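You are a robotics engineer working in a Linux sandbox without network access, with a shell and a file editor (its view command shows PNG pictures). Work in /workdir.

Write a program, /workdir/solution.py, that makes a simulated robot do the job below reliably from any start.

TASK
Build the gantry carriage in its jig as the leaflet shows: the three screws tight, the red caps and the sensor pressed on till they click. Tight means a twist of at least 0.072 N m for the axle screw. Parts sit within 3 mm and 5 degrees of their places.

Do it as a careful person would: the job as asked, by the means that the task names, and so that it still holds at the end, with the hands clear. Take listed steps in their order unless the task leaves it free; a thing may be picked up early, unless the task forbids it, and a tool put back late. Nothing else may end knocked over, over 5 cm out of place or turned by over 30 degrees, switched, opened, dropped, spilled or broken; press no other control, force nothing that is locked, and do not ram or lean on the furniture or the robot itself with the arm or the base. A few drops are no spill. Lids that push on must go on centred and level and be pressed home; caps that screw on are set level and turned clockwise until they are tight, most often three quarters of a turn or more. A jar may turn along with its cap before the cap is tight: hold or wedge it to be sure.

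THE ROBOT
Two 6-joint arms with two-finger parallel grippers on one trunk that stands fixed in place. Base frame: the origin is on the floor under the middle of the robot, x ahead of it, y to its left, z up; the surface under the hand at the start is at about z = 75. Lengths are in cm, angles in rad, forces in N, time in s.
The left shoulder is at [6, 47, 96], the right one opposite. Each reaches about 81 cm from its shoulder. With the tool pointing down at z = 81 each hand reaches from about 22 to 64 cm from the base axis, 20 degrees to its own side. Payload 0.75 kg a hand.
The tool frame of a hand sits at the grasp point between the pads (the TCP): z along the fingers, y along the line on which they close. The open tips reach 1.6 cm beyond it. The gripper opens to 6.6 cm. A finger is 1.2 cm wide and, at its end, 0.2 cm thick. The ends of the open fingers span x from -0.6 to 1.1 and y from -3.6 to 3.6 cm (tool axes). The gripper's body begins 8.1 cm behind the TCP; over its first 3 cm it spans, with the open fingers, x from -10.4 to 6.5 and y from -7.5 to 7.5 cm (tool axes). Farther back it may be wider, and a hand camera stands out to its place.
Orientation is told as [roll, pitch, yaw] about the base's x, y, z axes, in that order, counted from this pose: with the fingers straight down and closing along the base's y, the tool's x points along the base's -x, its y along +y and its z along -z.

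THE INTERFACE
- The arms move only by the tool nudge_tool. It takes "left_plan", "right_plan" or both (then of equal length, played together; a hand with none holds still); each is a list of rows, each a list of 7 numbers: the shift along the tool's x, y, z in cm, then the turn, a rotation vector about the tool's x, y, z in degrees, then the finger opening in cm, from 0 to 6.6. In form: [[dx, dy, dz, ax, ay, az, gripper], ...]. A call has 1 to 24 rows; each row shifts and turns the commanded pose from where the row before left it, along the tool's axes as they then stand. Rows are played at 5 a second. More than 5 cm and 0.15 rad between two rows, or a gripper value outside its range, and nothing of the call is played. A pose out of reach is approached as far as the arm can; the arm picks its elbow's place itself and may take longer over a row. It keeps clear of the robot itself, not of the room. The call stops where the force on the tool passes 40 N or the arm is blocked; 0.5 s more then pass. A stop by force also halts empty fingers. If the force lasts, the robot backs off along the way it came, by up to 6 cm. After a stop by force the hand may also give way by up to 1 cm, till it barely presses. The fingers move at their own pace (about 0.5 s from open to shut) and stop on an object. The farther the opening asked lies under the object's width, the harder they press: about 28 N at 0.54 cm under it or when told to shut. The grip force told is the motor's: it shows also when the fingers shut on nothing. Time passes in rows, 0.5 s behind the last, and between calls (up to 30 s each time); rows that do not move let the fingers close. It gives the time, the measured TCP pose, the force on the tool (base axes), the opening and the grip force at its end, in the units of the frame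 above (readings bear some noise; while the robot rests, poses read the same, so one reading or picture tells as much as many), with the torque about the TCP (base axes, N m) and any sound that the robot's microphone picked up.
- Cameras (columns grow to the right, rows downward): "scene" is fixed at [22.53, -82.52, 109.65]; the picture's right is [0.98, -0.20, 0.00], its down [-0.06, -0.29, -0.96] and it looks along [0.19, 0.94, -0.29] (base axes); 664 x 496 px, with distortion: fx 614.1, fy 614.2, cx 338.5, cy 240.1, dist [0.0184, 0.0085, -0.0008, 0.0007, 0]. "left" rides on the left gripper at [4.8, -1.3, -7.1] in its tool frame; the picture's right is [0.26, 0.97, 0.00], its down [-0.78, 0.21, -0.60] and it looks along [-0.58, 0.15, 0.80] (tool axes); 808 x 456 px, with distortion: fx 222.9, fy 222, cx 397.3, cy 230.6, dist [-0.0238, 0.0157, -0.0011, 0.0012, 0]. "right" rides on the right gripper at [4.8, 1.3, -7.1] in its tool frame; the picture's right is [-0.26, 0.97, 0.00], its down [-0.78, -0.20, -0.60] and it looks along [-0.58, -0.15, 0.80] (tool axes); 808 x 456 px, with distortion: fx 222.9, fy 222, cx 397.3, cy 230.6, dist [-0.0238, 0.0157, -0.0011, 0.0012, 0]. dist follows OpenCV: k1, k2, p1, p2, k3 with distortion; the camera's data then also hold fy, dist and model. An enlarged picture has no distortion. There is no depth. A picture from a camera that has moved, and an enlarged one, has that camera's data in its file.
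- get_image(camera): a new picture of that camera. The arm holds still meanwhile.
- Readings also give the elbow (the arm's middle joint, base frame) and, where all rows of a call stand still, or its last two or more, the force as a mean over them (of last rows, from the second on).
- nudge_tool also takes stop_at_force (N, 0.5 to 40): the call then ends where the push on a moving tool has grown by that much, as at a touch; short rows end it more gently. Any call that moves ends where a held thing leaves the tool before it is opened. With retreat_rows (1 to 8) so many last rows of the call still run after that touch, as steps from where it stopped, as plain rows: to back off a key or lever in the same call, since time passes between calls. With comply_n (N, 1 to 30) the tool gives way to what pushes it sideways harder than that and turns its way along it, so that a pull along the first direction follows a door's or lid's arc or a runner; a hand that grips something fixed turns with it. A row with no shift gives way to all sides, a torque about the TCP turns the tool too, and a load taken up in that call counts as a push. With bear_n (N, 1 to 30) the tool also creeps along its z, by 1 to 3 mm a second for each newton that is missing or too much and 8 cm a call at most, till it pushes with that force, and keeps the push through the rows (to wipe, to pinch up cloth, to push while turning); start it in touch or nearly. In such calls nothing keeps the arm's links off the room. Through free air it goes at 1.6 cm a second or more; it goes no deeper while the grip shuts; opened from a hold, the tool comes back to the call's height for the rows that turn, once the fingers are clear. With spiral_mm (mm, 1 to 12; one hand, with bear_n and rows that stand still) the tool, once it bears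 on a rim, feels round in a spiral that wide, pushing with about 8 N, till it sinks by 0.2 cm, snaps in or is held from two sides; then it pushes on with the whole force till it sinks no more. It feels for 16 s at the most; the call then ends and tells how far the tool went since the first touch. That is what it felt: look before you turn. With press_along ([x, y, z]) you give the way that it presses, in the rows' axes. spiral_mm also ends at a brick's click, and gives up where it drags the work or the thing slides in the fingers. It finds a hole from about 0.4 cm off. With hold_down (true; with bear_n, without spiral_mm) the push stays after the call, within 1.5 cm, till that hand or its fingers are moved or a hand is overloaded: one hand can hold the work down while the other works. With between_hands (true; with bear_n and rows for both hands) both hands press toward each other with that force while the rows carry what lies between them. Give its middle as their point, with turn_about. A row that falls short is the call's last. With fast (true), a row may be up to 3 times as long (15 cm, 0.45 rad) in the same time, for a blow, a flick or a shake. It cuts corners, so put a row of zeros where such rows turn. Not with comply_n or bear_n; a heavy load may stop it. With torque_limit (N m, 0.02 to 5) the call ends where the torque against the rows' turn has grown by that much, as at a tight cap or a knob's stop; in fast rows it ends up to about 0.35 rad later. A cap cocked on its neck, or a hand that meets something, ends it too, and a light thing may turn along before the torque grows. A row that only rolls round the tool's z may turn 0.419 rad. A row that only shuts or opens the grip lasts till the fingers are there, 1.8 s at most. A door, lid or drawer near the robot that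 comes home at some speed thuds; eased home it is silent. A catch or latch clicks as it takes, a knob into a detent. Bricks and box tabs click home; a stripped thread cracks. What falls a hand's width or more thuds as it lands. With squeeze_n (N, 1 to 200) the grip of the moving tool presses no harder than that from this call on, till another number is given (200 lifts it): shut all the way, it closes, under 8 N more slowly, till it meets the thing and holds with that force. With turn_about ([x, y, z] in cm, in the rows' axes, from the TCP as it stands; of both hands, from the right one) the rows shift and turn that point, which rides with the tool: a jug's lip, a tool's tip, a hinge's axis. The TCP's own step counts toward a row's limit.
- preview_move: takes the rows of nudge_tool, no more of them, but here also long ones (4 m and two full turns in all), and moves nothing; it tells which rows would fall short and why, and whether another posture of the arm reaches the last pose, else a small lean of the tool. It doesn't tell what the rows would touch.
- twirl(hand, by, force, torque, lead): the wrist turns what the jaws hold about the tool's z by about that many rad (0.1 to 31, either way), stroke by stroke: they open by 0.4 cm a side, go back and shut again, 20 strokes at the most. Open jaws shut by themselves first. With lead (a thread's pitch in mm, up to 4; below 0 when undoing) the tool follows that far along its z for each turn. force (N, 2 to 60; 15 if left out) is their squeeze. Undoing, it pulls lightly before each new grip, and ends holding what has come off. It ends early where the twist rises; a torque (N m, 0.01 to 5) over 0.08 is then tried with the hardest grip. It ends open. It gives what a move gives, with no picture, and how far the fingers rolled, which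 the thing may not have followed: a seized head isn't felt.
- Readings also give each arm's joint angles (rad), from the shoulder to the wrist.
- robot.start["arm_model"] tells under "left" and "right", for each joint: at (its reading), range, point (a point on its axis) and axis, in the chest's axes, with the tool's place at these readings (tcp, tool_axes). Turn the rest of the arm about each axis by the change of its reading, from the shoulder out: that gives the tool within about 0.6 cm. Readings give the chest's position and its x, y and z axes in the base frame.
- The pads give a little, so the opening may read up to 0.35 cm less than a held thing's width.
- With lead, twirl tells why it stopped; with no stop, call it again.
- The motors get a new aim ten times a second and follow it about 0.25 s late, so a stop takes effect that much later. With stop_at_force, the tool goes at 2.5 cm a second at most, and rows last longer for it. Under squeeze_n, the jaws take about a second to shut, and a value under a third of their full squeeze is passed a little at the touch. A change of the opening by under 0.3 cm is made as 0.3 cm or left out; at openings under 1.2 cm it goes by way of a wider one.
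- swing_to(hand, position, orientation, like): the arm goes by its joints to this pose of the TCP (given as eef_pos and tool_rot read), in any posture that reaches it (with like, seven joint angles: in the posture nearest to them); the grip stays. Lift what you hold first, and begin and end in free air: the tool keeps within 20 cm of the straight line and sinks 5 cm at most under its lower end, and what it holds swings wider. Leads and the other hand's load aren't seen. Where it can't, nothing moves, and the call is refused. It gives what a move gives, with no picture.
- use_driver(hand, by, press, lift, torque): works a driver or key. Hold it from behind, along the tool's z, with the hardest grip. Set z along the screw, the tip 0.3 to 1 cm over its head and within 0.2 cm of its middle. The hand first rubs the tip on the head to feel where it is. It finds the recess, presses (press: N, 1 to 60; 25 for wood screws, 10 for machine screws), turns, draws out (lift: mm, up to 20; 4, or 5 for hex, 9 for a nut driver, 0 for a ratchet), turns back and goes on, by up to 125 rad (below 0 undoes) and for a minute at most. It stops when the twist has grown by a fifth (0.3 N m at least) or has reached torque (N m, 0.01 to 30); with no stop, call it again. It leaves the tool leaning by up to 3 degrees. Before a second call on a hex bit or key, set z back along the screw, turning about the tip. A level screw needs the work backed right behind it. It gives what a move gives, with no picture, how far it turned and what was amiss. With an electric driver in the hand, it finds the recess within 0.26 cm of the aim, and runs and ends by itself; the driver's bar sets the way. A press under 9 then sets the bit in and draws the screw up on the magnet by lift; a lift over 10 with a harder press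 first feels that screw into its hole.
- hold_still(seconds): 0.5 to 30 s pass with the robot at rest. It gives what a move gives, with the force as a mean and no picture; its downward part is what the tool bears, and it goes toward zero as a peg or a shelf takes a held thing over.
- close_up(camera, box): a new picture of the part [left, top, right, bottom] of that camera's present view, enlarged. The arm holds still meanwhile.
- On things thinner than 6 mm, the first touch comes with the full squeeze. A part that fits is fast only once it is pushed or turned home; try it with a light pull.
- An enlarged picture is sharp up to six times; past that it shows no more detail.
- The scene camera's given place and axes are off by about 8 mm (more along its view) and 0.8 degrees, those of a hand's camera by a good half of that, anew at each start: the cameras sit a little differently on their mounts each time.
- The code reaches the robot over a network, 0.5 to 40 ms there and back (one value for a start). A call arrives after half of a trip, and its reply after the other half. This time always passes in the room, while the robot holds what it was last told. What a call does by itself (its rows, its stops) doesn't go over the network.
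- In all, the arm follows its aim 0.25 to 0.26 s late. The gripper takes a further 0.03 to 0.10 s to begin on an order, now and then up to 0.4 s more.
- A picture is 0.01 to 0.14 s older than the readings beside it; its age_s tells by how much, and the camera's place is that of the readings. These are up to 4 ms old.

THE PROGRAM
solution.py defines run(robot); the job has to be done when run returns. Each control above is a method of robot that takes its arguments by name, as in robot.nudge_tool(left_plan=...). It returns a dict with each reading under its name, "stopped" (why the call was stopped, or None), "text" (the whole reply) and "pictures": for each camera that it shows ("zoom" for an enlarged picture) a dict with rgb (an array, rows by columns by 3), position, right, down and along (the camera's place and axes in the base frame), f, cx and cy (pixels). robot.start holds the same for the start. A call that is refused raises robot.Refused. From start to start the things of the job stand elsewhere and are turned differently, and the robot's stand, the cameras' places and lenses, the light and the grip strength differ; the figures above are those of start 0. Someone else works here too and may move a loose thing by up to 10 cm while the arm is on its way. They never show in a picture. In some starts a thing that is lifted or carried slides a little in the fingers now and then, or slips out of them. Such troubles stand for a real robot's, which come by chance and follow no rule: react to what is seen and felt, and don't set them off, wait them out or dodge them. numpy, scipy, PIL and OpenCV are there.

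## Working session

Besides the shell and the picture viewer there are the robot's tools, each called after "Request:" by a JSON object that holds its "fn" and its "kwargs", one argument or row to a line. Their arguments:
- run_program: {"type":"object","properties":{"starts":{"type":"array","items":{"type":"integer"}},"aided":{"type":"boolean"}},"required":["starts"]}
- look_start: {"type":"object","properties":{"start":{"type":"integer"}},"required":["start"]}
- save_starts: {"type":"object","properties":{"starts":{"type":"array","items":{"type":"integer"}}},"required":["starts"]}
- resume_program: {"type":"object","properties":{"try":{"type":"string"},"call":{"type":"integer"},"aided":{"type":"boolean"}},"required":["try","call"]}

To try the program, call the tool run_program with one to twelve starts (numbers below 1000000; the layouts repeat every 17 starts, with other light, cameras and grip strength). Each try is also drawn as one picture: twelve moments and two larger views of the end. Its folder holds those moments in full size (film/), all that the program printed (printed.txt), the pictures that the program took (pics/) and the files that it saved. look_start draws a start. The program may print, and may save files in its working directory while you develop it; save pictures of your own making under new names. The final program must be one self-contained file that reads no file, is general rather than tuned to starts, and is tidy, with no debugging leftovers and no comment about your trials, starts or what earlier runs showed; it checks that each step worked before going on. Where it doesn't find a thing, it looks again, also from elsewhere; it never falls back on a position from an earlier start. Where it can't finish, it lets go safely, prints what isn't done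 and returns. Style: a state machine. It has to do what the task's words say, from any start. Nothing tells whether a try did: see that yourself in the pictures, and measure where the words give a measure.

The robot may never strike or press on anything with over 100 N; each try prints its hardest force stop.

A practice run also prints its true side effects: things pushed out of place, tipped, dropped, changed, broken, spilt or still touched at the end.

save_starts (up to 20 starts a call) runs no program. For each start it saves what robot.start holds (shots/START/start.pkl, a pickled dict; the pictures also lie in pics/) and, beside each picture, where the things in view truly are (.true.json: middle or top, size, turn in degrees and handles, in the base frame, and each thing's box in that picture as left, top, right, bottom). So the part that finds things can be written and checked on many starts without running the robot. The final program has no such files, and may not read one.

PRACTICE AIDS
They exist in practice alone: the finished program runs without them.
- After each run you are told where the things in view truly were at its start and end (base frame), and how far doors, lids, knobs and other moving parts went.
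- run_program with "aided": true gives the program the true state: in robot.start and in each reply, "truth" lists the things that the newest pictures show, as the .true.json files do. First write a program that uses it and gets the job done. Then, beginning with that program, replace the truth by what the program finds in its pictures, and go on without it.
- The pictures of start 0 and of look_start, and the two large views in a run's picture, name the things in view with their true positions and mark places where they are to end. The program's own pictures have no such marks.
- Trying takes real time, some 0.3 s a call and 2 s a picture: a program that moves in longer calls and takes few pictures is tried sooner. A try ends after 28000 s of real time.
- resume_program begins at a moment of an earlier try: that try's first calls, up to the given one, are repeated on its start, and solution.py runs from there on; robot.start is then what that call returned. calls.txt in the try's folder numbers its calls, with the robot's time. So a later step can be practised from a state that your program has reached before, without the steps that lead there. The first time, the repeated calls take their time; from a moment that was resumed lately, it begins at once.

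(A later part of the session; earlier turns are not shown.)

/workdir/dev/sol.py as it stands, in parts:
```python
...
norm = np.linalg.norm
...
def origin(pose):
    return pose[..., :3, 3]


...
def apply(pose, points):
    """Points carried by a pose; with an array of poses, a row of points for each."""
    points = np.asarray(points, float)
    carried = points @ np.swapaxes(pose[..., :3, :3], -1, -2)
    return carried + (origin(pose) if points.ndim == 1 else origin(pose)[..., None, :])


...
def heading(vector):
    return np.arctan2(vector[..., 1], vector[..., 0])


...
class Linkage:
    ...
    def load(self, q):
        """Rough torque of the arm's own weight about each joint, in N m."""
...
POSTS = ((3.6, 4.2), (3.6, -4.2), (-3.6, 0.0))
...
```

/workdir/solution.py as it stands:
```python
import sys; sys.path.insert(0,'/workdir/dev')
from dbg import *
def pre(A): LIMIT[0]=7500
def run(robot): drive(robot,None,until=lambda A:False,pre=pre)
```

```bash
cd /workdir; cat dev/src/60_bench.py dev/src/65_room.py dev/src/80_survey.py dev/src/50_calibration.py
```

```text
# ------------------------------------------------------------------------------------------ bench

class Carving:
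    """Finds what else stands on the bench. A cell is free if the mat shows through it, or two unlike backgrounds do."""
    CORNER, COUNT = np.array([18.0, -62.0]), (66, 124, 23)
    MAT, PALE, WOOD, OTHER = 1, 2, 4, 8

    def __init__(self, level):
        self.cells = np.moveaxis(np.indices(self.COUNT), 0, -1) + np.r_[self.CORNER + 0.5, level + 0.3]
        self.shown = np.zeros(self.COUNT, np.uint8)
        self.views = np.zeros(self.COUNT, int)

    def add(self, picture, known):
        """Notes what shows through each cell, leaving out the mask of the known things."""
        red, blue = np.moveaxis(picture.tint, 2, 0)
        telling = ~known & ~picture.silhouette(picture.screens(), 20)
        bright = telling & (picture.rgb[..., 1] > 95)
        state = (self.OTHER * telling).astype(np.uint8)
        for code, mask, size in ((self.PALE, bright & (np.hypot(red, blue) < 0.15), 5),
                                 (self.WOOD, bright & (abs(red - 0.25) < 0.17) & (abs(blue + 0.45) < 0.2), 5),
                                 (self.MAT, picture.strangeness < 1, 3)):
            state[cv2.erode(mask.astype(np.uint8), np.ones((size, size))) > 0] = code
        undecided = self.shown & self.MAT == 0
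        pixels = picture.pixels(self.cells[undecided])
        ahead = apply(invert(picture.camera), self.cells[undecided])[:, 2] > 3
        columns, rows = np.clip(pixels.round(), 0, picture.size - 1).astype(int).T
        seen = state[rows, columns] * (picture.contains(pixels) & ahead)
        self.shown[undecided] |= seen
        self.views[undecided] += seen > 0

    def heights(self, things):
        """How high it may be on each square of the bench, apart from the places of these known things."""
        explained = np.zeros(self.COUNT[:2], bool)
        for shape, pose in things:
            planes = ConvexHull(apply(pose, shape.points)[:, :2]).equations
            explained |= (self.cells[:, :, 0, :2] @ planes[:, :2].T + planes[:, 2]).max(2) < 1.3
        bare = self.shown[:, :, 0] & self.MAT > 0
        outline = cv2.convexHull(np.argwhere(bare)[:, ::-1].astype(np.int32))
        on_mat = cv2.erode(cv2.fillConvexPoly(np.zeros(bare.shape, np.uint8), outline, 1), np.ones((3, 3)))
        standing = np.maximum.accumulate(on_mat > 0, 0) & ~bare & ~explained & (self.views[:, :, 0] >= 2)
        unlike = self.shown & (self.PALE | self.WOOD) == self.PALE | self.WOOD
        solid = (self.shown & self.MAT == 0) & ~unlike & (self.views >= 2)
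        heights = np.full(bare.shape, 2.0)
        for layer in range(2, self.COUNT[2]):
            heights[solid[:, :, layer] & (layer - heights < np.where(heights > 5, 7, 2))] = layer + 1
        standing = ndimage.binary_opening(standing, np.ones((2, 2)))
        rows = np.indices(bare.shape)[0]
        behind_front = rows - np.maximum.accumulate(rows * ~standing, 0)
        wooden = ndimage.binary_dilation(standing & (self.shown[:, :, 0] & self.WOOD > 0), iterations=2)
        return standing * np.where(wooden, heights, np.minimum(heights, 1.5 + 1.5 * behind_front))  # the leaflet leans back


class Bench:
    """What is known of the bench: the jig and its fittings, the parts and the room that other things take up."""

    def __init__(self, jig):
        self.jig, self.level = jig, origin(jig)[2]
        self.fittings = {shape: jig @ place for shape, place in JIG_FITTINGS}
        self.parts = []
        self.carving = Carving(self.level)
        self.jig_slide = np.eye(4)  # how the last scan saw the jig displaced

    def loose(self, kind=None):
        """The loose parts, the surest first."""
        return sorted((part for part in self.parts if not part.fitted and kind in (None, part.kind)),
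                      key=lambda part: -part.credit)

    def things(self, without=None, jig_slide=np.eye(4)):
        return [(JIG, jig_slide @ self.jig), *self.fittings.items()] + [
            (part.kind.shape, jig_slide @ part.pose if part.fitted else part.pose)
            for part in self.parts if part is not without]

    def screens(self, picture, without=None):
        """The things that may hide the edges of another."""
        return picture.screens() + [(shape, pose, 0.03) for shape, pose in self.things() if shape is not without]

    @staticmethod
    def in_plain_view(eye, point):
        return norm(eye - point) < 46 and angle_between(eye - point, UP) < deg(52)

    def follow(self, picture):
        """Puts the known things where this picture shows them, and forgets those that are gone."""
        eye = origin(picture.camera)
        self.jig_slide = shift(picture.slide_onto(JIG, self.jig, 1.0)[0])
        for shape, place in JIG_FITTINGS:
            if shape in self.fittings:
                slide, inside, _ = picture.slide_onto(shape, self.jig @ place, 1.2)
                self.fittings[shape] = shift(slide) @ self.jig @ place
                if inside > 0.6:
                    del self.fittings[shape]
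        covered = picture.own_fingers | picture.silhouette([(JIG, self.jig_slide @ self.jig), *self.fittings.items()])
        for part in self.loose():
            rim = picture.pixels(part.middle + circle(0.7 * part.kind.radius + 0.3, 0, corners=12))
            if (self.in_plain_view(eye, part.middle) and picture.contains(rim).all()
                    and not picture.sample(covered, rim[None]).any()):
                slide, inside, around = picture.slide_onto(part.kind.shape, part.pose, 1.2)
                if inside > 0.96:
                    self.parts.remove(part)
                elif around > 0.45:
                    part.pose = shift(slide) @ part.pose

    def scan(self, hand):
        """Takes a picture with an empty hand, follows the known things and identifies the new ones."""
        picture = hand.look()
        self.follow(picture)
        known = picture.silhouette(self.things(jig_slide=self.jig_slide), 2)
        for outline, colour in picture.blobs(self.level + 0.5, known):
            centre, size, angle = cv2.minAreaRect(outline[:, :2].astype(np.float32))
            place = np.r_[centre, self.level]
            taken = any(norm((part.middle - place)[:2]) < part.kind.radius + 0.2 for part in self.loose())
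            kinds = [kind for kind in KINDS if colour in (kind.colour, 'grey') and min(size) > kind.radius - 1
                     and 0.5 * kind.radius < max(size) < 2.6 * kind.radius + 2]
            if kinds and not taken and self.in_plain_view(origin(picture.camera), place):
                self.identify(hand, kinds, place, deg(angle))
        self.carving.add(picture, picture.silhouette(self.things(jig_slide=self.jig_slide), 4))

    def identify(self, hand, kinds, place, yaw):
        """Tries these kinds of part on an enlarged picture of a place. One that fits must lie free on the mat."""
        picture = hand.zoom(place + lathe([(max(kind.radius for kind in kinds) + 1, z) for z in (0, 2)]))
        unknown = ~picture.silhouette(self.things(jig_slide=self.jig_slide) + picture.screens())
        for kind in kinds:
            guesses = kind.guesses(place, yaw)
            if picture.colour_name(unknown & picture.silhouette([(kind.shape, guess) for guess in guesses])) != kind.colour:
                continue
            match = self.locate(picture, kind, guesses, 1.0)
            around = picture.slide_onto(kind.shape, match.pose, 0)[2]
            found = Part(kind, kind.settled(match.pose, self.level), credit=match.score * around)
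            colour = picture.colour_name(picture.silhouette([(kind.shape, match.pose)]) & (picture.own_fingers == 0))
            print('    identify %s %.2f %.2f' % (kind.name, match.score, around), found.middle, colour)  # DEV
            if match.score > kind.least_score and around > 0.4 and colour == kind.colour:
                self.parts = [part for part in self.parts if part.fitted or norm(part.middle - found.middle) > 0.9]
                self.parts.append(found)
                return

    def locate(self, picture, kind, guesses, doubt, part=None):
        """The best match of a part that lies on the bench, within so many cm of one of the guesses."""
        others = [(shape, pose, 0.1) for shape, pose in self.things(part, self.jig_slide)
                  if not (kind is SCREW and shape is SCREW_SHAPE)]
        if kind is SCREW:
            return self.locate_screw(picture, guesses, others)
        if kind is SENSOR:
            slides = [picture.slide_onto(kind.shape, guess, doubt, glossy=True) for guess in guesses]
            best = np.argmax([around - 2 * inside for _, inside, around in slides])
            pivot = shift(apply(guesses[best], kind.middle))
            guesses = shift(slides[best][0]) @ pivot @ turn(2, deg([0, -7, 7])) @ invert(pivot) @ guesses[best]
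            doubt = 0.15
        pivot = shift(apply(guesses[0], kind.middle))
        pixels = picture.focal[0] / norm(origin(pivot) - origin(picture.camera))
        sigma = spread((0.1, 0.1, 0.1 if kind.folds == ROUND else 15), (doubt, doubt, 0.15))
        screens = picture.screens() + [other for other in others if other[0] in self.fittings]
        return picture.best_match(kind.shape, guesses, sigma, screens=screens, pivot=pivot,
                                  reach=int(np.clip(0.1 * kind.radius * pixels, 4, 20)), slide=int(doubt * pixels))

    @staticmethod
    def locate_screw(picture, guesses, others):
        """Finds a screw by its shading. From close by, its edges then tell how far away it is."""
        match = picture.match_screw(guesses, picture.screens() + others)
        sight = apply(match.pose, SCREW.middle) - origin(picture.camera)
        if norm(sight) < 18:
            exact = picture.best_match(SCREW_SHAPE, shift(np.outer((0, -0.03, 0.03), sight)) @ match.pose,
                                       spread((0.1, 0.1, 5), (0.4, 0.4, 0.25)), screens=picture.screens(0.08),
                                       pivot=shift(apply(match.pose, SCREW.middle)), reach=8)
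            print('    edges %.2f' % exact.score, 10 * (origin(exact.pose) - origin(match.pose)))  # DEV
            if exact.score > 0.6:
                return Match(exact.pose, max(match.score, exact.score))
        return match


# ------------------------------------------------------------------------------------------- room

def cloud(points, beside, below):
    """Points with the room that each needs sideways and underneath."""
    return np.c_[points, np.full((len(points), 2), (beside, below))]


def lattice(*spans):
    return np.array(list(itertools.product(*(np.linspace(a, b, 2 + int((b - a) / 2.6)) for a, b in spans))))


def gripper_cloud(hand, opening, tight=False):
    """The surface of a hand's fingers, body and camera in its tool frame, with the usual or the least margins."""
    layers = []
    for depth in (0, 0.3, 0.7, 1.2, 1.8, 2.5, 3.3, 4.2, 5.2, 6.3, 7.5, 8.7):
        corners = finger_section(depth, opening)
        finger = np.vstack([corners, (corners[:2] + corners[2:]) / 2])
        layers.append(cloud(np.vstack([finger, finger * [1, -1, 1]]), min(0.12 + 0.1 * depth, 0.7),
                            min(0.15 * depth - 0.05, 0.7)))
    camera = apply(hand.nominal_mount, lattice((-1.1, 1.1), (-1.1, 1.1), (-2.2, 0.3)))
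    rail, tail = lattice((-2.6, 2.5), (-7.5, 7.5), (-10, -8.1)), lattice((-10.4, -5), (-2.2, 2.2), (-13, -9.6))
    surface = np.vstack(layers + [cloud(np.vstack([camera, rail, tail]), 0.7, 0.8), cloud(np.outer((-14, -17, -20), UP), 4, 4)])
    if tight:
        surface[:, 3:] -= np.clip(0.75 * surface[:, 3:], 0, 0.6)
    return surface


class Relief:
    """The room between the things: for every height, the distance to the nearest thing that stands higher."""
    CORNER, CELL = np.array([-4.0, -62.0]), 0.25
    FAR_SIDE = 34  # beyond this the other arm is parked

    def __init__(self, bench, without=None, to_come=()):
        self.level = bench.level
        x, y = np.meshgrid(np.arange(self.CORNER[0], Carving.CORNER[0]), np.arange(-61.5, 62), indexing='ij')
        robot = np.where((abs(abs(y) - 47) < 12) & (x < 14), 22.0, 10.5)
        heights = np.kron(np.vstack([robot, bench.carving.heights(bench.things())]), np.ones((4, 4)))
        solids = [apply(pose, solid) for shape, pose in (*bench.things(without), *to_come) for solid in shape.solids]
        known = np.zeros_like(heights)
        for solid in sorted(solids, key=lambda solid: solid[:, 2].max()):
            corners = 16 * ((solid[:, :2] - self.CORNER) / self.CELL - 0.5)
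            cv2.fillConvexPoly(known, cv2.convexHull(corners[:, ::-1].round().astype(np.int32)),
                               round(solid[:, 2].max() - self.level, 1), cv2.LINE_8, 4)
        heights = np.maximum(heights, known)
        self.heights = np.unique(heights)
        self.distances = np.full((len(self.heights) + 1,) + heights.shape, -3, np.float32)
        for distances, height in zip(self.distances[1:], self.heights):
            outside, inside = (cv2.distanceTransform(side.astype(np.uint8), cv2.DIST_L2, 5)
                               for side in (heights <= height, heights > height))
            distances[:] = outside - np.clip(inside - 1, 0, 3)

    def distance(self, points):
        i, j = (np.clip((points[..., k] - self.CORNER[k]) / self.CELL, 0, self.distances.shape[k + 1] - 1).astype(int)
                for k in (0, 1))
        return self.CELL * self.distances[np.searchsorted(self.heights, points[..., 2] - self.level), i, j]

    def room(self, hand, postures, surface, slack=0.0):
        """How much farther the hand and its forearm could go sideways in each posture; below 0 they may touch."""
        _, _, elbow, wrist, _, _, tool = hand.arm.frames(postures)
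        forearm = np.stack([(1 - k) * origin(wrist) + k * origin(elbow) for k in (0.2, 0.4, 0.6)], -2)
        points = np.concatenate([apply(tool, surface[:, :3]), forearm], -2)
        beside, below = np.vstack([surface[:, 3:], np.full((3, 2), 5.0)]).T[:, None] + np.reshape(slack, (-1, 1))
        points[..., 2] -= below
        return (np.minimum(self.distance(points), self.FAR_SIDE + hand.side * points[..., 1]) - beside).min(-1)

    def route(self, hand, target, surface):
        """A short and low way to a posture that keeps clear of everything, and the stride to take it with."""
        ends = np.array([hand.posture, target])
        least = min(0, *self.room(hand, ends, surface)) - 0.13

        def corners(postures):
            return apply(hand.arm.pose(postures), np.array([TIP, [-10, 0, -8]]))

        def free(starts, stops, count):
            path = np.linspace(starts, stops, count + 2)[1:-1].reshape(-1, 6)
            from_ends = norm(corners(path)[:, None] - corners(ends), axis=3).max(2).min(1)
            room = self.room(hand, path, surface, np.clip(0.3 * from_ends - 0.5, 0, slack))
            return (room.reshape(count, -1) >= least).all(0)

        sideways = np.vstack([np.zeros(3), circle(7, 0, corners=8), circle(16, 0, corners=8)])
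        offsets = (sideways + np.outer((0, 2.5, 5, 9, 14, 20, 26), UP)[:, None]).reshape(-1, 3)
        for slack, stride in ((1.6, 3.5), (0.5, 1.2)):
            exits = [np.clip(hand.arm.solve(shift(offsets) @ hand.arm.pose(end)), hand.arm.LOWEST, hand.arm.HIGHEST)
                     for end in ends]
            exits = [near[np.isfinite(near).all(1)] for near in exits]
            first, second = (near[free(end, near, 16)] for end, near in zip(ends, exits))
            ways = np.stack(np.broadcast_arrays(ends[0], first[:, None], second, ends[1]), 2).reshape(-1, 4, 6)
            ways = ways[norm(np.diff(corners(ways)[:, :, 0], axis=1), axis=2).sum(1).argsort()]
            for batch in np.split(ways, range(20, len(ways), 200)):
                for count in (1, 4, 12):
                    batch = batch[free(batch[:, 1], batch[:, 2], count)]
                for way in batch:
                    if free(way[1], way[2], 80):
                        return way[1:], stride
        raise Trouble(f'the {hand.name} hand has no free way')


# ----------------------------------------------------------------------------------------- survey

SURVEY_HEIGHT = BENCH_TOP + 26
WORK_MIDDLE = np.array([42.0, 0.0, BENCH_TOP])
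# A view is given by the swing of the lean away from the arm's line, that lean and the hand's spin, in degrees.
JIG_VIEWS = ((0, 20, 0), (30, 25, -70), (-30, 25, 70), (0, 35, 150))
BENCH_VIEWS = (((34, 38), (0, 0, 0)), ((58, 38), (0, 20, 0)), ((40, 26), (0, 10, 60)), ((30, 10), (0, 15, 0)),
               ((46, 6), (0, 20, 0)), ((58, 8), (0, 30, 0)), ((56, 22), (0, 30, -60)), ((68, 20), (0, 25, 90)),
               ((66, 36), (0, 12, 90)), ((64, -2), (0, 32, 90)), ((40, 24), (0, 0, 90)), ((26, 30), (0, 0, 90)))


def overlooking(hand, point, height, view):
    """A posture at this height of the tool, with the point in the camera's free view."""
    swing, lean, spin = deg(view)
    attitude = pointing(heading(point - hand.arm.shoulder) + hand.side * swing, lean) @ turn(2, hand.side * spin)
    sight, eye = apply(attitude, [-0.12, 0, 1]), origin(attitude @ hand.mount())
    return hand.arm.solve(moved_to(attitude, point - eye - sight * (point[2] - height - eye[2]) / sight[2]))


def parked(hand):
    return hand.arm.solve(shift([29, 45 * hand.side, SURVEY_HEIGHT + 2]) @ pointing(0))


def glide(hand, posture):
    """Goes to a posture above everything on the bench and comes to rest; tells whether it is in reach."""
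    if not np.isfinite(hand.arm.strain(posture)):
        return False
    hand.follow([posture])
    hand.rest()
    return True


def sight_fingers(hand, calibration):
    """Finds the hand's own fingers, first in the whole picture and then in an enlarged one."""
    hand.set_fingers(4.0)
    shape, picture = fingers(hand.opening), hand.look()
    rough = picture.best_match(shape, picture.tool @ shift(np.outer(np.linspace(-1.2, 1.2, 7), UP)), spread(0.7, 0.5),
                               slide=35, reach=6)
    picture = hand.zoom(apply(rough.pose, fingers(4.0, 2.5).points))
    match = picture.best_match(shape, rough.pose @ shift(np.outer((-0.3, 0, 0.3), UP)), spread(0.7, 0.4), slide=30, reach=20)
    if match.score > 0.85:
        calibration.add(picture, match, of_jig=False)


def calibrate(hands):
    """Calibrates both hands and returns the jig's pose."""
    calibration = Calibration(hands)
    for hand in hands:
        hand.anchor(max(SURVEY_HEIGHT + 1 - origin(hand.pose)[2], 0))
        glide(hand, parked(hand))
    for hand in hands:
        for place, view in BENCH_VIEWS:
            sight_fingers(hand, calibration)
            if calibration.count(hand, of_jig=False):
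                break
            glide(hand, overlooking(hand, np.r_[place[0], place[1] * hand.side, BENCH_TOP], SURVEY_HEIGHT, view))
        hand.grip = 0.0
        for attempt, view in enumerate(2 * JIG_VIEWS):
            middle = WORK_MIDDLE + [0, 4 * attempt * hand.side, 0] if calibration.jig is None else origin(calibration.jig)
            if glide(hand, overlooking(hand, middle, SURVEY_HEIGHT, view)):
                picture = hand.look() if calibration.jig is None else hand.zoom(middle + lathe([(13, 0), (13, 4)]))
                if match := spot_jig(picture, BENCH_TOP):
                    calibration.add(picture, match)
            if calibration.count(hand, of_jig=True) >= len(JIG_VIEWS):
                break
        glide(hand, parked(hand))
        if calibration.count(hand, of_jig=True) < 2 or not calibration.count(hand, of_jig=False):
            raise Trouble(f'the {hand.name} hand could not be calibrated on the jig')
    calibration.solve()
    return calibration


def survey(hands, bench, offset=(0, 0), near=None):
    """Scans the whole bench, or only what lies near a point. The hands begin and end parked."""
    for hand in hands:
        hand.grip = 0.0
        for place, view in BENCH_VIEWS:
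            point = np.r_[np.add(place, offset) * (1, hand.side), bench.level]
            if (near is None or norm(point - near) < 20) and glide(hand, overlooking(hand, point, SURVEY_HEIGHT, view)):
                bench.scan(hand)
        glide(hand, parked(hand))


# ------------------------------------------------------------------------------------ calibration

def spot_jig(picture, level):
    """The jig's match in a picture that shows the whole of its purple plate, or None."""
    red, green, blue = np.moveaxis(picture.rgb + 4, 2, 0)
    purple = cv2.morphologyEx(((blue > 1.35 * green) & (red > 1.1 * green)).astype(np.uint8), cv2.MORPH_CLOSE, np.ones((5, 5)))
    for outline in sorted(cv2.findContours(purple, cv2.RETR_EXTERNAL, cv2.CHAIN_APPROX_NONE)[0], key=len)[::-1][:6]:
        centre, size, angle = cv2.minAreaRect(picture.on_level(outline[:, 0], level + BASE_TOP)[:, :2].astype(np.float32))
        if abs(np.sort(size) - (11, 13)).max() < 2:
            guesses = shift([*centre, level]) @ turn(2, deg(angle + np.arange(4) * 90))
            match = picture.best_match(JIG, guesses, spread(4, 1.5), screens=picture.screens(), reach=10)
            if match.score > 0.7:
                return match
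    return None


class Calibration:
    """Finds the joint offsets, the sag and the camera mounts that make all sightings of the jig agree."""
    READING_NOISE = spread(0.1, 0.05)

    def __init__(self, hands):
        self.hands, self.sightings = hands, []
        self.jig = self.first_jig = None

    def add(self, picture, match, of_jig=True):
        """Notes a match of the jig, or else of the hand's own fingers."""
        covariance = match.covariance + np.diag((self.READING_NOISE * (1 if of_jig else 0.3)) ** 2)
        self.sightings.append((picture.hand, picture.joints, picture.hand.arm.load(picture.joints), of_jig,
                               invert(match.pose) @ picture.camera, invert(np.linalg.cholesky(covariance))))
        if of_jig and self.jig is None:
            self.jig = self.first_jig = shift([*origin(match.pose)[:2], BENCH_TOP]) @ turn(2, heading(match.pose[:3, 0]))

    def count(self, hand, of_jig):
        return sum(sighting[0] is hand and sighting[3] == of_jig for sighting in self.sightings)

    def solve(self):
        groups = [[np.array(column) for column in zip(*(s[1:] for s in self.sightings if s[0] is hand))]
                  for hand in self.hands]
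        scale = np.r_[Hand.CALIBRATION_SPREAD, Hand.CALIBRATION_SPREAD, spread((0.05, 0.05, 10), (10, 10, 0.15))]

        def misfits(unknowns):
            *calibrations, move = np.split(unknowns * scale, [18, 36])
            result = [unknowns]
            for hand, calibration, group in zip(self.hands, calibrations, groups):
                if group:
                    joints, loads, of_jig, cameras, weights = group
                    tools = hand.arm.pose(joints + calibration[:6] + calibration[6:12] * loads)
                    things = np.where(of_jig[:, None, None], self.first_jig @ from_twist(move), tools)
                    errors = to_twist(cameras @ invert(tools @ hand.mount(calibration)) @ things)
                    result.append((weights @ errors[..., None]).ravel())
            return np.concatenate(result)

        start = np.r_[self.hands[0].calibration, self.hands[1].calibration, np.zeros(6)] / scale
        fit = least_squares(misfits, start, loss='soft_l1', f_scale=2.5)
        self.hands[0].calibration, self.hands[1].calibration, move = np.split(fit.x * scale, [18, 36])
        self.jig = self.first_jig @ shift(move[3:]) @ turn(2, move[2])
        return fit.fun[len(scale):]
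```

```bash
cd /workdir; cat dev/src/30_pictures.py; cat dev/rs dev/bn.py dev/dbg.py dev/m.py
```

```text
# --------------------------------------------------------------------------------------- pictures

@dataclass
class Match:
    """Where a shape was found in a picture, the share of its edges that showed, and the fit's covariance."""
    pose: np.ndarray
    score: float
    covariance: np.ndarray = None


class Picture:
    """A picture of a hand's camera, placed in the room by that hand's present calibration."""

    def __init__(self, hand, data):
        self.hand, self.joints, self.opening = hand, hand.joints, hand.opening
        self.data = data
        self.rgb = cv2.GaussianBlur(data['rgb'].astype(np.float32), (0, 0), 0.8)
        self.size = np.array(self.rgb.shape[1::-1])
        self.focal = np.array([data['f'], data.get('fy', data['f'])], float)
        self.centre = np.array([data['cx'], data['cy']], float)
        self.distortion = np.array(data.get('dist', np.zeros(5)), float)
        self.calibration = None

    @property
    def tool(self):
        if self.calibration is not self.hand.calibration:
            self.calibration = self.hand.calibration
            self.tool_pose = self.hand.true_pose(self.joints)
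        return self.tool_pose

    @property
    def camera(self):
        return self.tool @ self.hand.mount()

    def pixels(self, points):
        local = apply(invert(self.camera), points)
        x, y = np.moveaxis(local[..., :2] / np.maximum(local[..., 2:], 0.01), -1, 0)
        k1, k2, p1, p2, _ = self.distortion
        r2 = np.minimum(x * x + y * y, 6)
        gain = 1 + k1 * r2 + k2 * r2 * r2
        return np.stack([x * gain + 2 * p1 * x * y + p2 * (r2 + 2 * x * x),
                         y * gain + 2 * p2 * x * y + p1 * (r2 + 2 * y * y)], -1) * self.focal + self.centre

    def on_level(self, pixels, z):
        """Where the rays of these pixels meet the level z."""
        lens = np.array([[self.focal[0], 0, self.centre[0]], [0, self.focal[1], self.centre[1]], [0, 0, 1]])
        flat = cv2.undistortPoints(np.asarray(pixels, float).reshape(-1, 1, 2), lens, self.distortion)[:, 0]
        rays = np.c_[flat, np.ones(len(flat))] @ self.camera[:3, :3].T
        eye = origin(self.camera)
        return eye + rays * ((z - eye[2]) / np.minimum(rays[:, 2], -1e-3))[:, None]

    def contains(self, pixels, border=4):
        return ((pixels >= border) & (pixels < self.size - border)).all(-1)

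    def sample(self, image, pixels):
        return cv2.remap(image, pixels.astype(np.float32), None, cv2.INTER_LINEAR, borderMode=cv2.BORDER_REPLICATE)

    def screens(self, margin=0.15):
        """The hand's own fingers, as things that hide edges."""
        return [(fingers(self.opening), self.tool, margin)]

    def silhouette(self, things, grow=0):
        """The mask of these shapes, each given with its pose."""
        mask = np.zeros(self.rgb.shape[:2], np.uint8)
        for shape, pose, *_ in things:
            for solid in shape.solids:
                corners = self.pixels(apply(pose, solid))
                if self.contains(corners, -200).any():
                    cv2.fillConvexPoly(mask, cv2.convexHull(np.clip(corners, -2e4, 2e4).round().astype(np.int32)), 1)
        return cv2.dilate(mask, np.ones((2 * grow + 1,) * 2, np.uint8)) > 0

    @cached_property
    def own_fingers(self):
        return self.silhouette(self.screens(), 6).astype(np.uint8)

    @cached_property
    def tint(self):
        """Red and blue against green, as logarithms."""
        logs = np.log(self.rgb + 6)
        return logs[..., [0, 2]] - logs[..., [1]]

    @cached_property
    def strangeness(self):
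        """How far each pixel is from showing the green mat: above 1 it shows something else."""
        green = (self.tint[..., 0] < -0.25) & (abs(self.tint[..., 1] + 0.25) < 0.25)
        if green.sum() < 500:
            return np.full(green.shape, 2, np.float32)
        return np.maximum(norm(self.tint - np.median(self.tint[green], 0), axis=2) / 0.2,
                          0.3 * np.median(self.rgb[green, 1]) / (self.rgb[..., 1] + 1))

    def slide_onto(self, shape, pose, play, glossy=False):
        """Slides a shape over the bench, by so many cm at most, to cover best what is not mat.

        Of a glossy shape only the top counts, for its sides mirror the mat. Returns the slide, and the shares of the
        shape and of its surroundings that then show as mat.
        """
        eye, solids = origin(self.camera), [apply(pose, solid) for solid in shape.solids]
        green = -0.75 - 5 * self.tint[..., 0] if glossy else 1.5 - self.strangeness
        for points in solids if glossy else ():
            points[:, 2] = points[:, 2].max()
        level, cell = solids[0][:, 2].mean(), min(0.05 + 0.01 * np.ptp(shape.points), 0.2)
        shadows = [(eye + (points - eye) * (level - eye[2]) / np.minimum(points[:, 2:] - eye[2], 0.3 * (level - eye[2])))[:, :2]
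                   for points in solids]
        corner, reach = np.vstack(shadows).min(0) - 6 * cell, int(play / cell)
        inside = np.zeros((np.ptp(np.vstack(shadows), axis=0) / cell + 13).astype(int), np.float32)
        for shadow in shadows:
            cv2.fillConvexPoly(inside, cv2.convexHull((16 * (shadow - corner)[:, ::-1] / cell).astype(np.int32)), 1, 8, 4)
        around = cv2.dilate(inside, cv2.getStructuringElement(cv2.MORPH_ELLIPSE, (11, 11))) - inside
        grid = corner + cell * (np.moveaxis(np.indices(np.add(inside.shape, 2 * reach)), 0, -1) - reach)
        pixels = self.pixels(np.insert(grid, 2, level, axis=2))
        shown = (self.contains(pixels, 1) & ~self.sample(self.own_fingers, pixels).astype(bool)).astype(np.float32)
        mat = shown * np.clip(self.sample(green, pixels), 0, 1)
        slides = cell * (np.moveaxis(np.indices((2 * reach + 1,) * 2), 0, -1) - reach)
        votes = cv2.matchTemplate(shown / 2 - mat, inside / inside.sum() - around / around.sum(), cv2.TM_CCORR)
        best = np.unravel_index((votes - 0.02 * norm(slides, axis=2)).argmax(), votes.shape)
        shares = (cv2.matchTemplate(mat, region, cv2.TM_CCORR)[best] / region.sum() for region in (inside, around))
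        return np.r_[slides[best], 0], *shares

    def blobs(self, level, known):
        """The things on the mat outside the known mask, each with its outline on the bench and its colour's name."""
        mask = cv2.morphologyEx((self.strangeness > 1).astype(np.uint8), cv2.MORPH_CLOSE, np.ones((3, 3))) & ~known
        _, labels, boxes, _ = cv2.connectedComponentsWithStats(mask)
        for label, (left, top, width, height, area) in enumerate(boxes[1:], 1):
            if area >= 6 and self.contains(np.array([[left, top], [left + width, top + height]]), 2).all():
                rows, columns = np.nonzero(labels[top:top + height, left:left + width] == label)
                outline = cv2.convexHull(np.c_[columns + left, rows + top].astype(np.int32))[:, 0]
                yield self.on_level(outline, level), self.colour_name((rows + top, columns + left))

    def colour_name(self, region):
        """The colour of what is not mat in a region of the picture."""
        colours = self.rgb[region][self.strangeness[region] > 1]
        if not len(colours):
            return None
        red, green, blue = colours.mean(0)
        tests = dict(red=red > 1.4 * green, blue=blue > 1.6 * red and blue > 1.15 * green, yellow=red > 1.3 * blue,
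                     black=np.percentile(colours, 75) < 0.45 * np.median(self.rgb[self.strangeness < 1, 1]), grey=True)
        return next(name for name, passed in tests.items() if passed)

    def edge_points(self, shape, pose, screens):
        """Visible edge points of a shape, with their pixels, outward normals in the picture and colours."""
        eye = origin(self.camera)
        points, along, outward, colours = shape.visible_edges(apply(invert(pose), eye), 4 / self.focal[0])
        pixels = self.pixels(apply(pose, points))
        keep = self.contains(pixels)
        for screen, where, margin in screens:
            keep[keep] = ~screen.hides(apply(invert(where), eye), apply(invert(where) @ pose, points[keep]), margin)
        along, outward = (self.pixels(apply(pose, points + 1e-3 * d)) - pixels for d in (along, outward))
        normals = along[:, ::-1] * [1, -1] / (norm(along, axis=1)[:, None] + 1e-12)
        normals *= np.sign((normals * outward).sum(1))[:, None]
        return points[keep], pixels[keep], normals[keep], colours[keep]

    def edge_strength(self, pixels, normals, colours, reach):
        """The fitting colour step along each normal, from -reach to +reach pixels."""
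        offsets = np.arange(-reach - 1, reach + 2)
        profile = self.sample(self.rgb, pixels[:, None] + offsets[:, None] * normals[:, None])
        step = (profile[:, :-2] - profile[:, 2:]) / 2
        return np.where(colours.any(1)[:, None], (step * colours[:, None]).sum(2), norm(step, axis=2) / 2)

    def nearest_edges(self, pixels, normals, colours, reach):
        """The pixel of the best edge along each normal, and how far it can be trusted."""
        strength = self.edge_strength(pixels, normals, colours, reach)
        offsets = np.arange(1 - reach, reach)
        before, at, after = strength[:, :-2], strength[:, 1:-1], strength[:, 2:]
        peaks = np.maximum(at, 0) * ((at >= before) & (at > after))
        best = np.arange(len(pixels)), (np.sqrt(peaks) * np.exp(-0.8 * (offsets / reach) ** 2)).argmax(1)
        fine = 0.5 * (before - after)[best] / np.minimum((before - 2 * at + after)[best], -1e-6)
        offset = offsets[best[1]] + np.clip(fine, -0.5, 0.5)
        return pixels + offset[:, None] * normals, np.clip((peaks[best] - 2) / 6, 0, 1)

    def best_slide(self, pixels, normals, colours, slide):
        """The shift of all edge points together, up to so many pixels, that meets most edges."""
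        reach = int(1.5 * slide) + 1
        strength = np.sqrt(np.maximum(self.edge_strength(pixels, normals, colours, reach), 0))
        strength = cv2.blur(strength.astype(np.float32), (5, 1))
        steps = np.arange(-slide, slide + 1, max(1, slide // 15))
        shifts = np.stack(np.meshgrid(steps, steps), -1).reshape(-1, 2)
        votes = strength[np.arange(len(pixels)), (shifts @ normals.T).round().astype(int) + reach].mean(1)
        return shifts[votes.argmax()], votes.max()

    def match(self, shape, guess, sigma, screens=(), pivot=None, reach=12, slide=0):
        """Fits a shape to the edges. Sigma tells how far the guess may be off, in the pivot's frame."""
        pivot = guess if pivot is None else pivot
        inside, prior = invert(pivot) @ guess, np.diag(sigma ** -2.0)
        twist, pose = np.zeros(6), guess

        def step(points, normals, misses, weights):
            local = apply(from_twist(twist) @ inside, points)
            moves = [np.cross(axis, local - twist[3:]) for axis in np.eye(3)] + [0 * local + axis for axis in np.eye(3)]
            pixels = self.pixels(apply(pivot, local + 1e-4 * np.array([0 * local] + moves)))
            slopes = 1e4 * ((pixels[1:] - pixels[0]) * normals).sum(2)
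            covariance = invert((slopes * weights) @ slopes.T + prior)
            return covariance @ (slopes @ (weights * misses) - prior @ twist), covariance

        blur = shape.blur * self.focal[0] / norm(origin(guess) - origin(self.camera))
        for span in [0] * bool(slide) + [max(round(reach * k), 3, int(2 + blur)) for k in (1, 1, 0.67, 0.5, 0.33, 0, 0)]:
            points, pixels, normals, colours = self.edge_points(shape, pose, screens)
            if len(points) < 10:
                return Match(guess, 0.0)
            if span:
                targets, trust = self.nearest_edges(pixels, normals, colours, span)
            else:
                targets, trust = pixels + self.best_slide(pixels, normals, colours, slide)[0], 1
            for width in (1.2 * span, 0.8 * span, 0.55 * span) if span else (None,):
                misses = ((targets - self.pixels(apply(pose, points))) * normals).sum(1)
                weights = 0.15 if width is None else np.maximum(1 - (misses / width) ** 2, 0) ** 2 * (3 / width) ** 2
                change, covariance = step(points, normals, misses, trust * weights * min(1, 60 / len(points)))
                twist = twist + change
                pose = pivot @ from_twist(twist) @ inside
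        return Match(pose, float(((abs(misses) < 1 + blur) & (trust > 0.2)).mean()), covariance)

    def best_match(self, shape, guesses, sigma, **options):
        return max((self.match(shape, guess, sigma, **options) for guess in guesses), key=lambda match: match.score)

    def match_screw(self, guesses, screens=()):
        """Fits a screw that lies on the mat. It mirrors the mat, save where it throws the view upward."""
        middle = self.pixels(apply(guesses[0], SCREW.middle))
        scale = 25 * norm(origin(guesses[0]) - origin(self.camera)) / self.focal[0]  # window pixels per pixel
        window = middle + (np.stack(np.meshgrid(np.arange(100), np.arange(100)), -1) - 50) / scale
        shown = 1 - self.sample(self.silhouette(screens, 3).astype(np.float32), window)
        seen = cv2.GaussianBlur(self.sample(np.clip(self.strangeness - 0.5, 0, 1), window), (0, 0), 1.2) * shown
        normals = np.cross(SCREW_FACETS[:, 2] - SCREW_FACETS[:, 0], SCREW_FACETS[:, 3] - SCREW_FACETS[:, 1])
        normals /= norm(normals, axis=1)[:, None]
        recess = SCREW_FACETS[:, :, 2].min(1) > 1.6

        def difference(pose):
            view = SCREW.middle - apply(invert(pose), origin(self.camera))
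            facing = normals @ view / norm(view)
            rising = (view / norm(view) - 2 * facing[:, None] * normals) @ pose[2, :3]
            shade = np.where(recess, 1, np.clip(0.5 + 2 * rising, 0, 1))
            corners = (16 * (100 + 2 * scale * (self.pixels(apply(pose, SCREW_FACETS)) - middle))).astype(np.int32)
            drawn = np.zeros((200, 200), np.float32)
            for k in np.flatnonzero(facing < 0)[::1 if view[2] < 0 else -1]:
                cv2.fillConvexPoly(drawn, corners[k], float(shade[k]), cv2.LINE_8, 4)
            drawn = cv2.GaussianBlur(drawn, (0, 0), 2.4)[::2, ::2] * shown
            return ((drawn - seen) ** 2).sum() / ((drawn ** 2).sum() + (seen ** 2).sum() + 1e-6)

        def moved(guess, move):
            pivot = shift(apply(guess, SCREW.middle))
            return pivot @ shift([move[0], move[1], 0]) @ turn(2, move[2]) @ invert(pivot) @ guess

        matches = []
        for guess in sorted(guesses, key=difference)[:3]:
            fit = minimize(lambda move: difference(moved(guess, move)), np.zeros(3), method='Nelder-Mead',
                           options=dict(initial_simplex=0.2 * np.eye(4, 3), xatol=0.005, fatol=0.001))
            matches.append(Match(moved(guess, fit.x), 1 - 1.5 * fit.fun))
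        return max(matches, key=lambda match: match.score)


#!/bin/bash
# rs RUN CALL 'until-expression' 'statement run first'
cd /workdir; python3 dev/build.py
if [ "$1" = 0 ]; then R=None; else R="('$1',$2)"; fi
cat > solution.py <<EOT
import sys; sys.path.insert(0,'/workdir/dev')
from dbg import *
def pre(A): ${4:-pass}
def run(robot): drive(robot,$R,until=lambda A:${3:-False},pre=pre)
EOT
from dbg import *
import sol
sol.print=lambda *a:None
KN={k.name:k for k in KINDS}; BN=pickle.load(open('/workdir/dev/benches.pkl','rb'))
class R0: start=pickle.load(open('/workdir/shots/0/start.pkl','rb'))
def bench(L):
    d=BN[L]; B=Bench(d['jig']); B.parts=[Part(KN[n],p) for n,p in d['parts']]; B.carving.shown=d['shown']; B.carving.views=d['views']
    for p in B.parts: p.pose=p.kind.settled(p.pose,B.level)
    hands=[Hand(R0,'left'),Hand(R0,'right')]
    for h in hands: h.joints=parked(h)
    return hands,B
def built(B):
    return [Part(s.kind,(B.jig@shift(4.5*UP) if s.on_plate else B.jig)@s.place,True) for s in leaflet() if s.kind and s.gap is None]
# development helpers (not part of the final program)
import os,sys,pickle,time,io,copy,traceback,zlib,builtins; sys.path.insert(0,'/workdir/dev')
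import sol
from sol import *
np.set_printoptions(precision=2,suppress=True,linewidth=220)
LOG=[]; TEXT=[]; LIVE=[]; T0=time.time()
def log(*a):
    f=io.StringIO(); builtins.print(*a,file=f); TEXT.append(f.getvalue()); LIVE and LIVE[0].write(f.getvalue())
sol.print=log
_init=Picture.__init__
def init(self,hand,data):
    _init(self,hand,data)
    if data is not hand.lens:
        d=dict(data); os.makedirs('img',exist_ok=True); cv2.imwrite('img/%d.jpg'%len(LOG),d['rgb'],[cv2.IMWRITE_JPEG_QUALITY,98,cv2.IMWRITE_JPEG_SAMPLING_FACTOR,cv2.IMWRITE_JPEG_SAMPLING_FACTOR_444]); d['rgb']=None
        self.index=len(LOG); LOG.append(dict(hand=hand.name,joints=hand.joints,opening=hand.opening,data=d,cal=hand.calibration,fits=[],time=hand.reply['time_s']))
        log('      pic #%d'%self.index)
Picture.__init__=init
NAMES={id(s):k.name for k in KINDS for s in (k.shape,k.close_shape)}; NAMES[id(JIG)]='jig'
def note(self,name,m):
    if hasattr(self,'index'): LOG[self.index]['fits'].append((name,m.pose,m.score))
    return m
_match=Picture.match; _ms=Picture.match_screw
Picture.match=lambda self,shape,*a,**k: note(self,NAMES.get(id(shape),'fingers'),_match(self,shape,*a,**k))
Picture.match_screw=lambda self,*a,**k: note(self,'axle screw',_ms(self,*a,**k))
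FR=[]; WALL=[]; TRUTH=[]; LIMIT=[900]
_learn=Friction.learn; _follow=Hand.follow
def follow(self,postures,push=None,stride=3.5):
    before=self.joints; aim0=self.aim; _follow(self,postures,push,stride)
    FR.append(dict(hand=self.name,before=before,aim0=aim0,after=self.joints,aim=self.aim,push=push,want=postures[-1]-self.correction(self.joints),prev=postures[-2]-self.correction(self.joints) if len(postures)>1 else before,load=self.arm.load(self.joints),time=self.reply['time_s'],force=self.force))
Hand.follow=follow
class Proxy:
    def __init__(s,robot,calls=0): s.robot=robot; s.calls=calls; s.start=robot.start; s.Refused=robot.Refused; s.time=0
    def __getattr__(s,name):
        def f(**k):
            if time.time()-T0>LIMIT[0]: raise RuntimeError('watchdog')
            s.calls+=1; t0=time.time(); r=getattr(s.robot,name)(**k); WALL.append((s.calls,name,r.get('time_s',s.time)-s.time,time.time()-t0)); s.time=r.get('time_s',s.time)
            if r.get('truth') and r.get('pictures'): t=r['truth']; TRUTH.append((len(LOG),s.calls,t['things'] if isinstance(t,dict) else t))
            odd=[l for l in r['text'].splitlines() if not l.startswith(('time_s','left_','right_','chest ','left joints','right joints','stops so far','stopped in'))] if name in('nudge_tool','swing_to','hold_still') else []
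            if odd or r['stopped']: log('      !!',s.calls,(r['stopped'] or '')[:70],odd)
            return r
        return f
class P(pickle.Pickler):
    def persistent_id(s,o):
        if isinstance(o,Proxy): return 'robot'
        if isinstance(o,Kind): return 'K'+o.name
        if isinstance(o,Shape) and o in dict(JIG_FITTINGS): return 'F%d'%list(dict(JIG_FITTINGS)).index(o)
        if isinstance(o,State): return 'S'+o.name
class U(pickle.Unpickler):
    def persistent_load(s,i): return s.proxy if i=='robot' else JIG_FITTINGS[int(i[1])][0] if i[0]=='F' else State[i[1:]] if i[0]=='S' else next(k for k in KINDS if k.name==i[1:])
def dump(A):
    for h in A.hands: h.reply={k:v for k,v in h.reply.items() if k!='pictures'}; h.lens['rgb']=np.zeros_like(h.lens['rgb'])
    c=A.bench.carving; cells=c.cells; c.cells=None
    f=io.BytesIO(); P(f).dump(A); c.cells=cells; return zlib.compress(f.getvalue(),1)
def load(run,call,proxy=None):
    u=U(io.BytesIO(zlib.decompress(pickle.load(open(f'/workdir/runs/{run}/marks.pkl','rb'))[call]))); u.proxy=proxy; A=u.load()
    A.bench.carving.cells=Carving(A.bench.level).cells
    S={x.name:x for x in leaflet()}; A.steps=list(S.values())[list(S).index(A.steps[0].name):] if A.steps else []; A.step=A.step and S[A.step.name]
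    class R0: start=pickle.load(open(f'/workdir/runs/{run}/data.pkl','rb'))['start']
    F=Assembly(R0)
    if 'hand' not in vars(A) and A.move: A.hand,A.part=A.move.hand,A.move.part
    for h in A.hands:
        if h.friction.state.shape!=Friction().state.shape: h.friction=Friction()
    for new,old in ((F,A),*zip(F.hands,A.hands)):
        for k,v in vars(new).items():
            if not hasattr(old,k): setattr(old,k,v)
    return A
def drive(robot,resume=None,until=lambda A:False,extra=None,pre=None):
    LIVE.append(open('log.txt','w',buffering=1))
    R=Proxy(robot,resume[-1] if resume else 0); marks={}; A=load(*resume[:2],R) if resume else Assembly(R)
    if resume and len(resume)>2:
        for h in A.hands: h.read(robot.start); h.aim=h.resting_aim()
    if resume:
        for h in A.hands: h.reply['time_s']=0
    if pre: pre(A)
    try:
        while A.state is not State.DONE and not until(A):
            if A.bench: marks[R.calls]=dump(A)
            log(A.state.name,'call',R.calls,'t',R.time,'w',round(time.time()-T0),A.step.name if A.step and A.state.name in('PLAN','TAKE_STANCE') else '')
            A.advance()
        if extra: marks[R.calls]=dump(A); log('EXTRA call',R.calls); extra(A)
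    except Trouble as e: log('TROUBLE',e)
    except Exception: log(traceback.format_exc()[-900:])
    finally:
        pickle.dump(marks,open('marks.pkl','wb')); pickle.dump(FR,open('fr.pkl','wb')); pickle.dump(WALL,open('wall.pkl','wb'))
        start=dict(robot.start)
        if resume: start=pickle.load(open(f'/workdir/runs/{resume[0]}/data.pkl','rb'))['start']
        pickle.dump(dict(pics=LOG,start=start,truth=TRUTH,**(dict(parts=[(p.kind.name,p.pose) for p in A.bench.parts],jig=A.bench.jig,heights=A.bench.carving.heights(A.bench.things())) if A.bench else dict(jig=None))),open('data.pkl','wb'))
        print('left',len(A.steps),A.state.name,'calls',R.calls,'cpu',round(time.process_time()),'wall',round(time.time()-T0),'recov',sum(t.startswith('RECOVER') for t in TEXT),'|',TEXT[-1].strip()[-150:])
# m.py "run:idx,idx run:idx" cols width gamma
from off import *
ims=[]
for spec in sys.argv[1].split():
    run,idx=spec.split(':'); R=Run(run if 'start' in run else run.replace('_','_start'))
    ims+=[R.show(i%len(R.L),float(sys.argv[4]) if len(sys.argv)>4 else 1) for i in eval('np.r_[%s]'%idx.replace('-',':'))]
mont(ims,cols=int(sys.argv[2]),w=int(sys.argv[3]))
```

```bash
cd /workdir/dev; cat off.py; cat > t50.py <<'E'
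from bn import *
for L in range(17):
    j=BN[L]['jig']; S=np.array([6,-47,96.])
    holes=apply(j,np.c_[POSTS,np.zeros(3)]); drv=apply(j,[11.7,-20.75,0])
    print(L,origin(j),'%.1f'%np.degrees(heading(j[:3,0])),'right dist holes',norm((holes-S)[:,:2],axis=1),'left',norm((holes-S*[1,-1,1])[:,:2],axis=1),'driver',norm((drv-S)[:2]).round(1),np.degrees(heading(drv-S)).round())
E
python3 t50.py; python3 -c "
import pickle;s=pickle.load(open('/workdir/shots/0/start.pkl','rb'));print([ (j['range']) for j in s['arm_model']['right']['joints']] if 'joints' in s['arm_model']['right'] else s['arm_model']['right'])"
```

```text
# offline helpers: replay saved pictures
import sys,pickle,json,glob,time; sys.path.insert(0,'/workdir/dev')
from sol import *
np.set_printoptions(precision=2,suppress=True,linewidth=220)
KN={k.name:k for k in KINDS}
class Run:
    def __init__(s,run):
        s.run=run; s.D=pickle.load(open(f'/workdir/runs/{run}/data.pkl','rb')); s.start=s.D['start']; s.no=int(run.split('start')[1])
        s.H={n:Hand(s,n) for n in('left','right')}; s.L=s.D['pics']
    def pic(s,i,last=False):
        p=s.L[i]; h=s.H[p['hand']]; h.joints=p['joints']; h.opening=p['opening']
        h.calibration=[q for q in s.L if q['hand']==p['hand']][-1]['cal'] if last else p['cal']
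        d=dict(p['data']); d['rgb']=cv2.imread(f'/workdir/runs/{s.run}/img/{i}.jpg') if d['rgb'] is None else cv2.imdecode(d['rgb'],1); return Picture(h,d)
    def show(s,i,gamma=1,best=True):
        p=s.pic(i); im=(255*(p.data['rgb']/255.)**gamma).astype('u1'); F={}
        for n,pose,sc in s.L[i]['fits']:
            if n not in F or sc>F[n][1] or not best: F[n]=(pose,sc)
        for k,(n,(pose,sc)) in enumerate(F.items()):
            draw(p,JIG if n=='jig' else fingers(p.opening) if n=='fingers' else KN[n].close_shape,pose,im)
            cv2.putText(im,f'{n} {sc:.2f}',(5,50+25*k),0,.8,(255,255,0),2)
        cv2.putText(im,f'#{i} {p.hand.name} t={s.L[i]["time"]}',(5,22),0,.8,(255,255,0),2)
        return im
def truth(start):
    T={}
    for f in glob.glob(f'/workdir/shots/{start%17}/pics/*.true.json'):
        for t in json.load(open(f))['things']: T[tuple(t['centre'])]=t
    return list(T.values())
def mont(ims,f='/workdir/v/a.png',cols=3,w=None):
    ims=[np.clip(i,0,255).astype('u1') for i in ims]
    if w: ims=[cv2.resize(i,(w,int(w*ims[0].shape[0]/ims[0].shape[1])),interpolation=cv2.INTER_AREA) for i in ims]
    ims+=[ims[0]*0]*(-len(ims)%cols)
    cv2.imwrite(f,np.vstack([np.hstack(ims[k:k+cols]) for k in range(0,len(ims),cols)])[:,:,::-1])
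def draw(p,shape,pose,im=None,col=(255,255,0),screens=()):
    im=p.data['rgb'].copy() if im is None else im
    for u in p.edge_points(shape,pose,screens)[1]: cv2.circle(im,(int(round(u[0])),int(round(u[1]))),1 if p.focal[0]>500 else 0,col,-1)
    return im
if __name__=='__main__':
    # off.py RUN indices cols width gamma
    R=Run(sys.argv[1]); I=eval('np.r_[%s]'%sys.argv[2]); a=sys.argv[3:]+[3,600,1][len(sys.argv)-3:]
    mont([R.show(i%len(R.L),float(a[2])) for i in I],cols=int(a[0]),w=int(a[1]))
0 [39.46  0.85 75.08] -0.1 right dist holes [63.9  57.26 56.41] left [55.98 62.52 54.96] driver 52.6 31.0
1 [39.01 -4.14 75.06] 0.3 right dist holes [59.63 53.28 51.97] left [59.5  66.35 59.01] driver 50.0 26.0
2 [39.34  0.98 75.01] -0.3 right dist holes [63.93 57.26 56.47] left [55.83 62.34 54.77] driver 52.5 31.0
3 [44.41  5.78 75.  ] 0.5 right dist holes [70.8  64.27 63.2 ] left [55.94 61.87 53.97] driver 59.7 33.0
4 [44.34  6.   75.1 ] 0.4 right dist holes [70.92 64.38 63.34] left [55.76 61.66 53.76] driver 59.7 33.0
5 [43.69 11.13 74.97] 0.3 right dist holes [74.77 67.95 67.38] left [52.01 57.54 49.5 ] driver 62.0 37.0
6 [44.66 -4.27 75.03] -0.5 right dist holes [63.15 57.14 55.3 ] left [63.31 69.74 62.09] driver 54.7 24.0
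7 [39.2   0.86 75.04] -0.1 right dist holes [63.75 57.09 56.28] left [55.82 62.36 54.82] driver 52.4 31.0
8 [44.96 -5.15 75.03] -1.0 right dist holes [62.71 56.73 54.84] left [64.2  70.62 62.95] driver 54.5 23.0
9 [39.39 -8.85 75.03] 0.2 right dist holes [56.23 50.23 48.39] left [63.51 70.53 63.31] driver 48.4 21.0
10 [39.25 -9.29 75.06] 0.0 right dist holes [55.81 49.81 47.97] left [63.81 70.83 63.62] driver 48.0 21.0
11 [44.07  6.09 75.01] -0.1 right dist holes [70.84 64.22 63.3 ] left [55.55 61.41 53.49] driver 59.3 33.0
12 [39.76 -4.19 75.03] 0.0 right dist holes [60.05 53.73 52.37] left [60.04 66.82 59.42] driver 50.5 26.0
13 [44.56 -4.7  75.05] -0.0 right dist holes [62.76 56.82 54.87] left [63.51 70.02 62.41] driver 54.7 23.0
14 [39.42  1.04 75.02] -0.0 right dist holes [64.03 57.38 56.54] left [55.81 62.35 54.79] driver 52.7 31.0
15 [39.01 -3.93 75.15] 0.7 right dist holes [59.79 53.46 52.11] left [59.3  66.17 58.86] driver 50.3 27.0
16 [44.74  5.87 75.  ] 0.3 right dist holes [71.06 64.53 63.46] left [56.16 62.03 54.11] driver 59.9 32.0
{'at': [0.906, 0.29182, 0.0, 1.23185, -0.00017, 1.64201, 0.90076], 'range': [[-3.05433, 3.05433], [-1.81514, 1.22173], [0.0, 0.0], [0.03491, 3.10669], [-3.05433, 3.05433], [-1.8326, 2.19911], [-3.05433, 3.05433]], 'point': [[6.0, -47.0, -4.81], [6.0, -47.0, 0.0], [6.0, -47.0, 0.0], [14.84, -35.72, 27.02], [27.17, -19.99, 27.96], [33.33, -12.13, 28.43], [33.17, -12.33, 17.96]], 'axis': [[0.0, 0.0, 1.0], [-0.7871, 0.6169, 0.0], [0.0, 0.0, 0.0], [-0.7871, 0.6169, 0.0], [0.6162, 0.7862, 0.0471], [-0.787, 0.6169, -0.0002], [-0.0147, -0.0191, -0.9997]], 'slides': [False, False, False, False, False, False, False], 'tcp': [33.04, -12.51, 8.46], 'tool_axes': [[-0.9999, -0.0043, 0.014], [-0.0045, 0.9998, -0.0191], [-0.0139, -0.0191, -0.9997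]]}
```

```bash
cd /workdir; dev/rs 0 0 "A.step.name.startswith('tightening')" "LIMIT[0]=3000; A.steps=[s for s in A.steps if s.kind in (PLATE,SCREW)]"; cat solution.py
```

```text
import sys; sys.path.insert(0,'/workdir/dev')
from dbg import *
def pre(A): LIMIT[0]=3000; A.steps=[s for s in A.steps if s.kind in (PLATE,SCREW)]
def run(robot): drive(robot,None,until=lambda A:A.step.name.startswith('tightening'),pre=pre)
```

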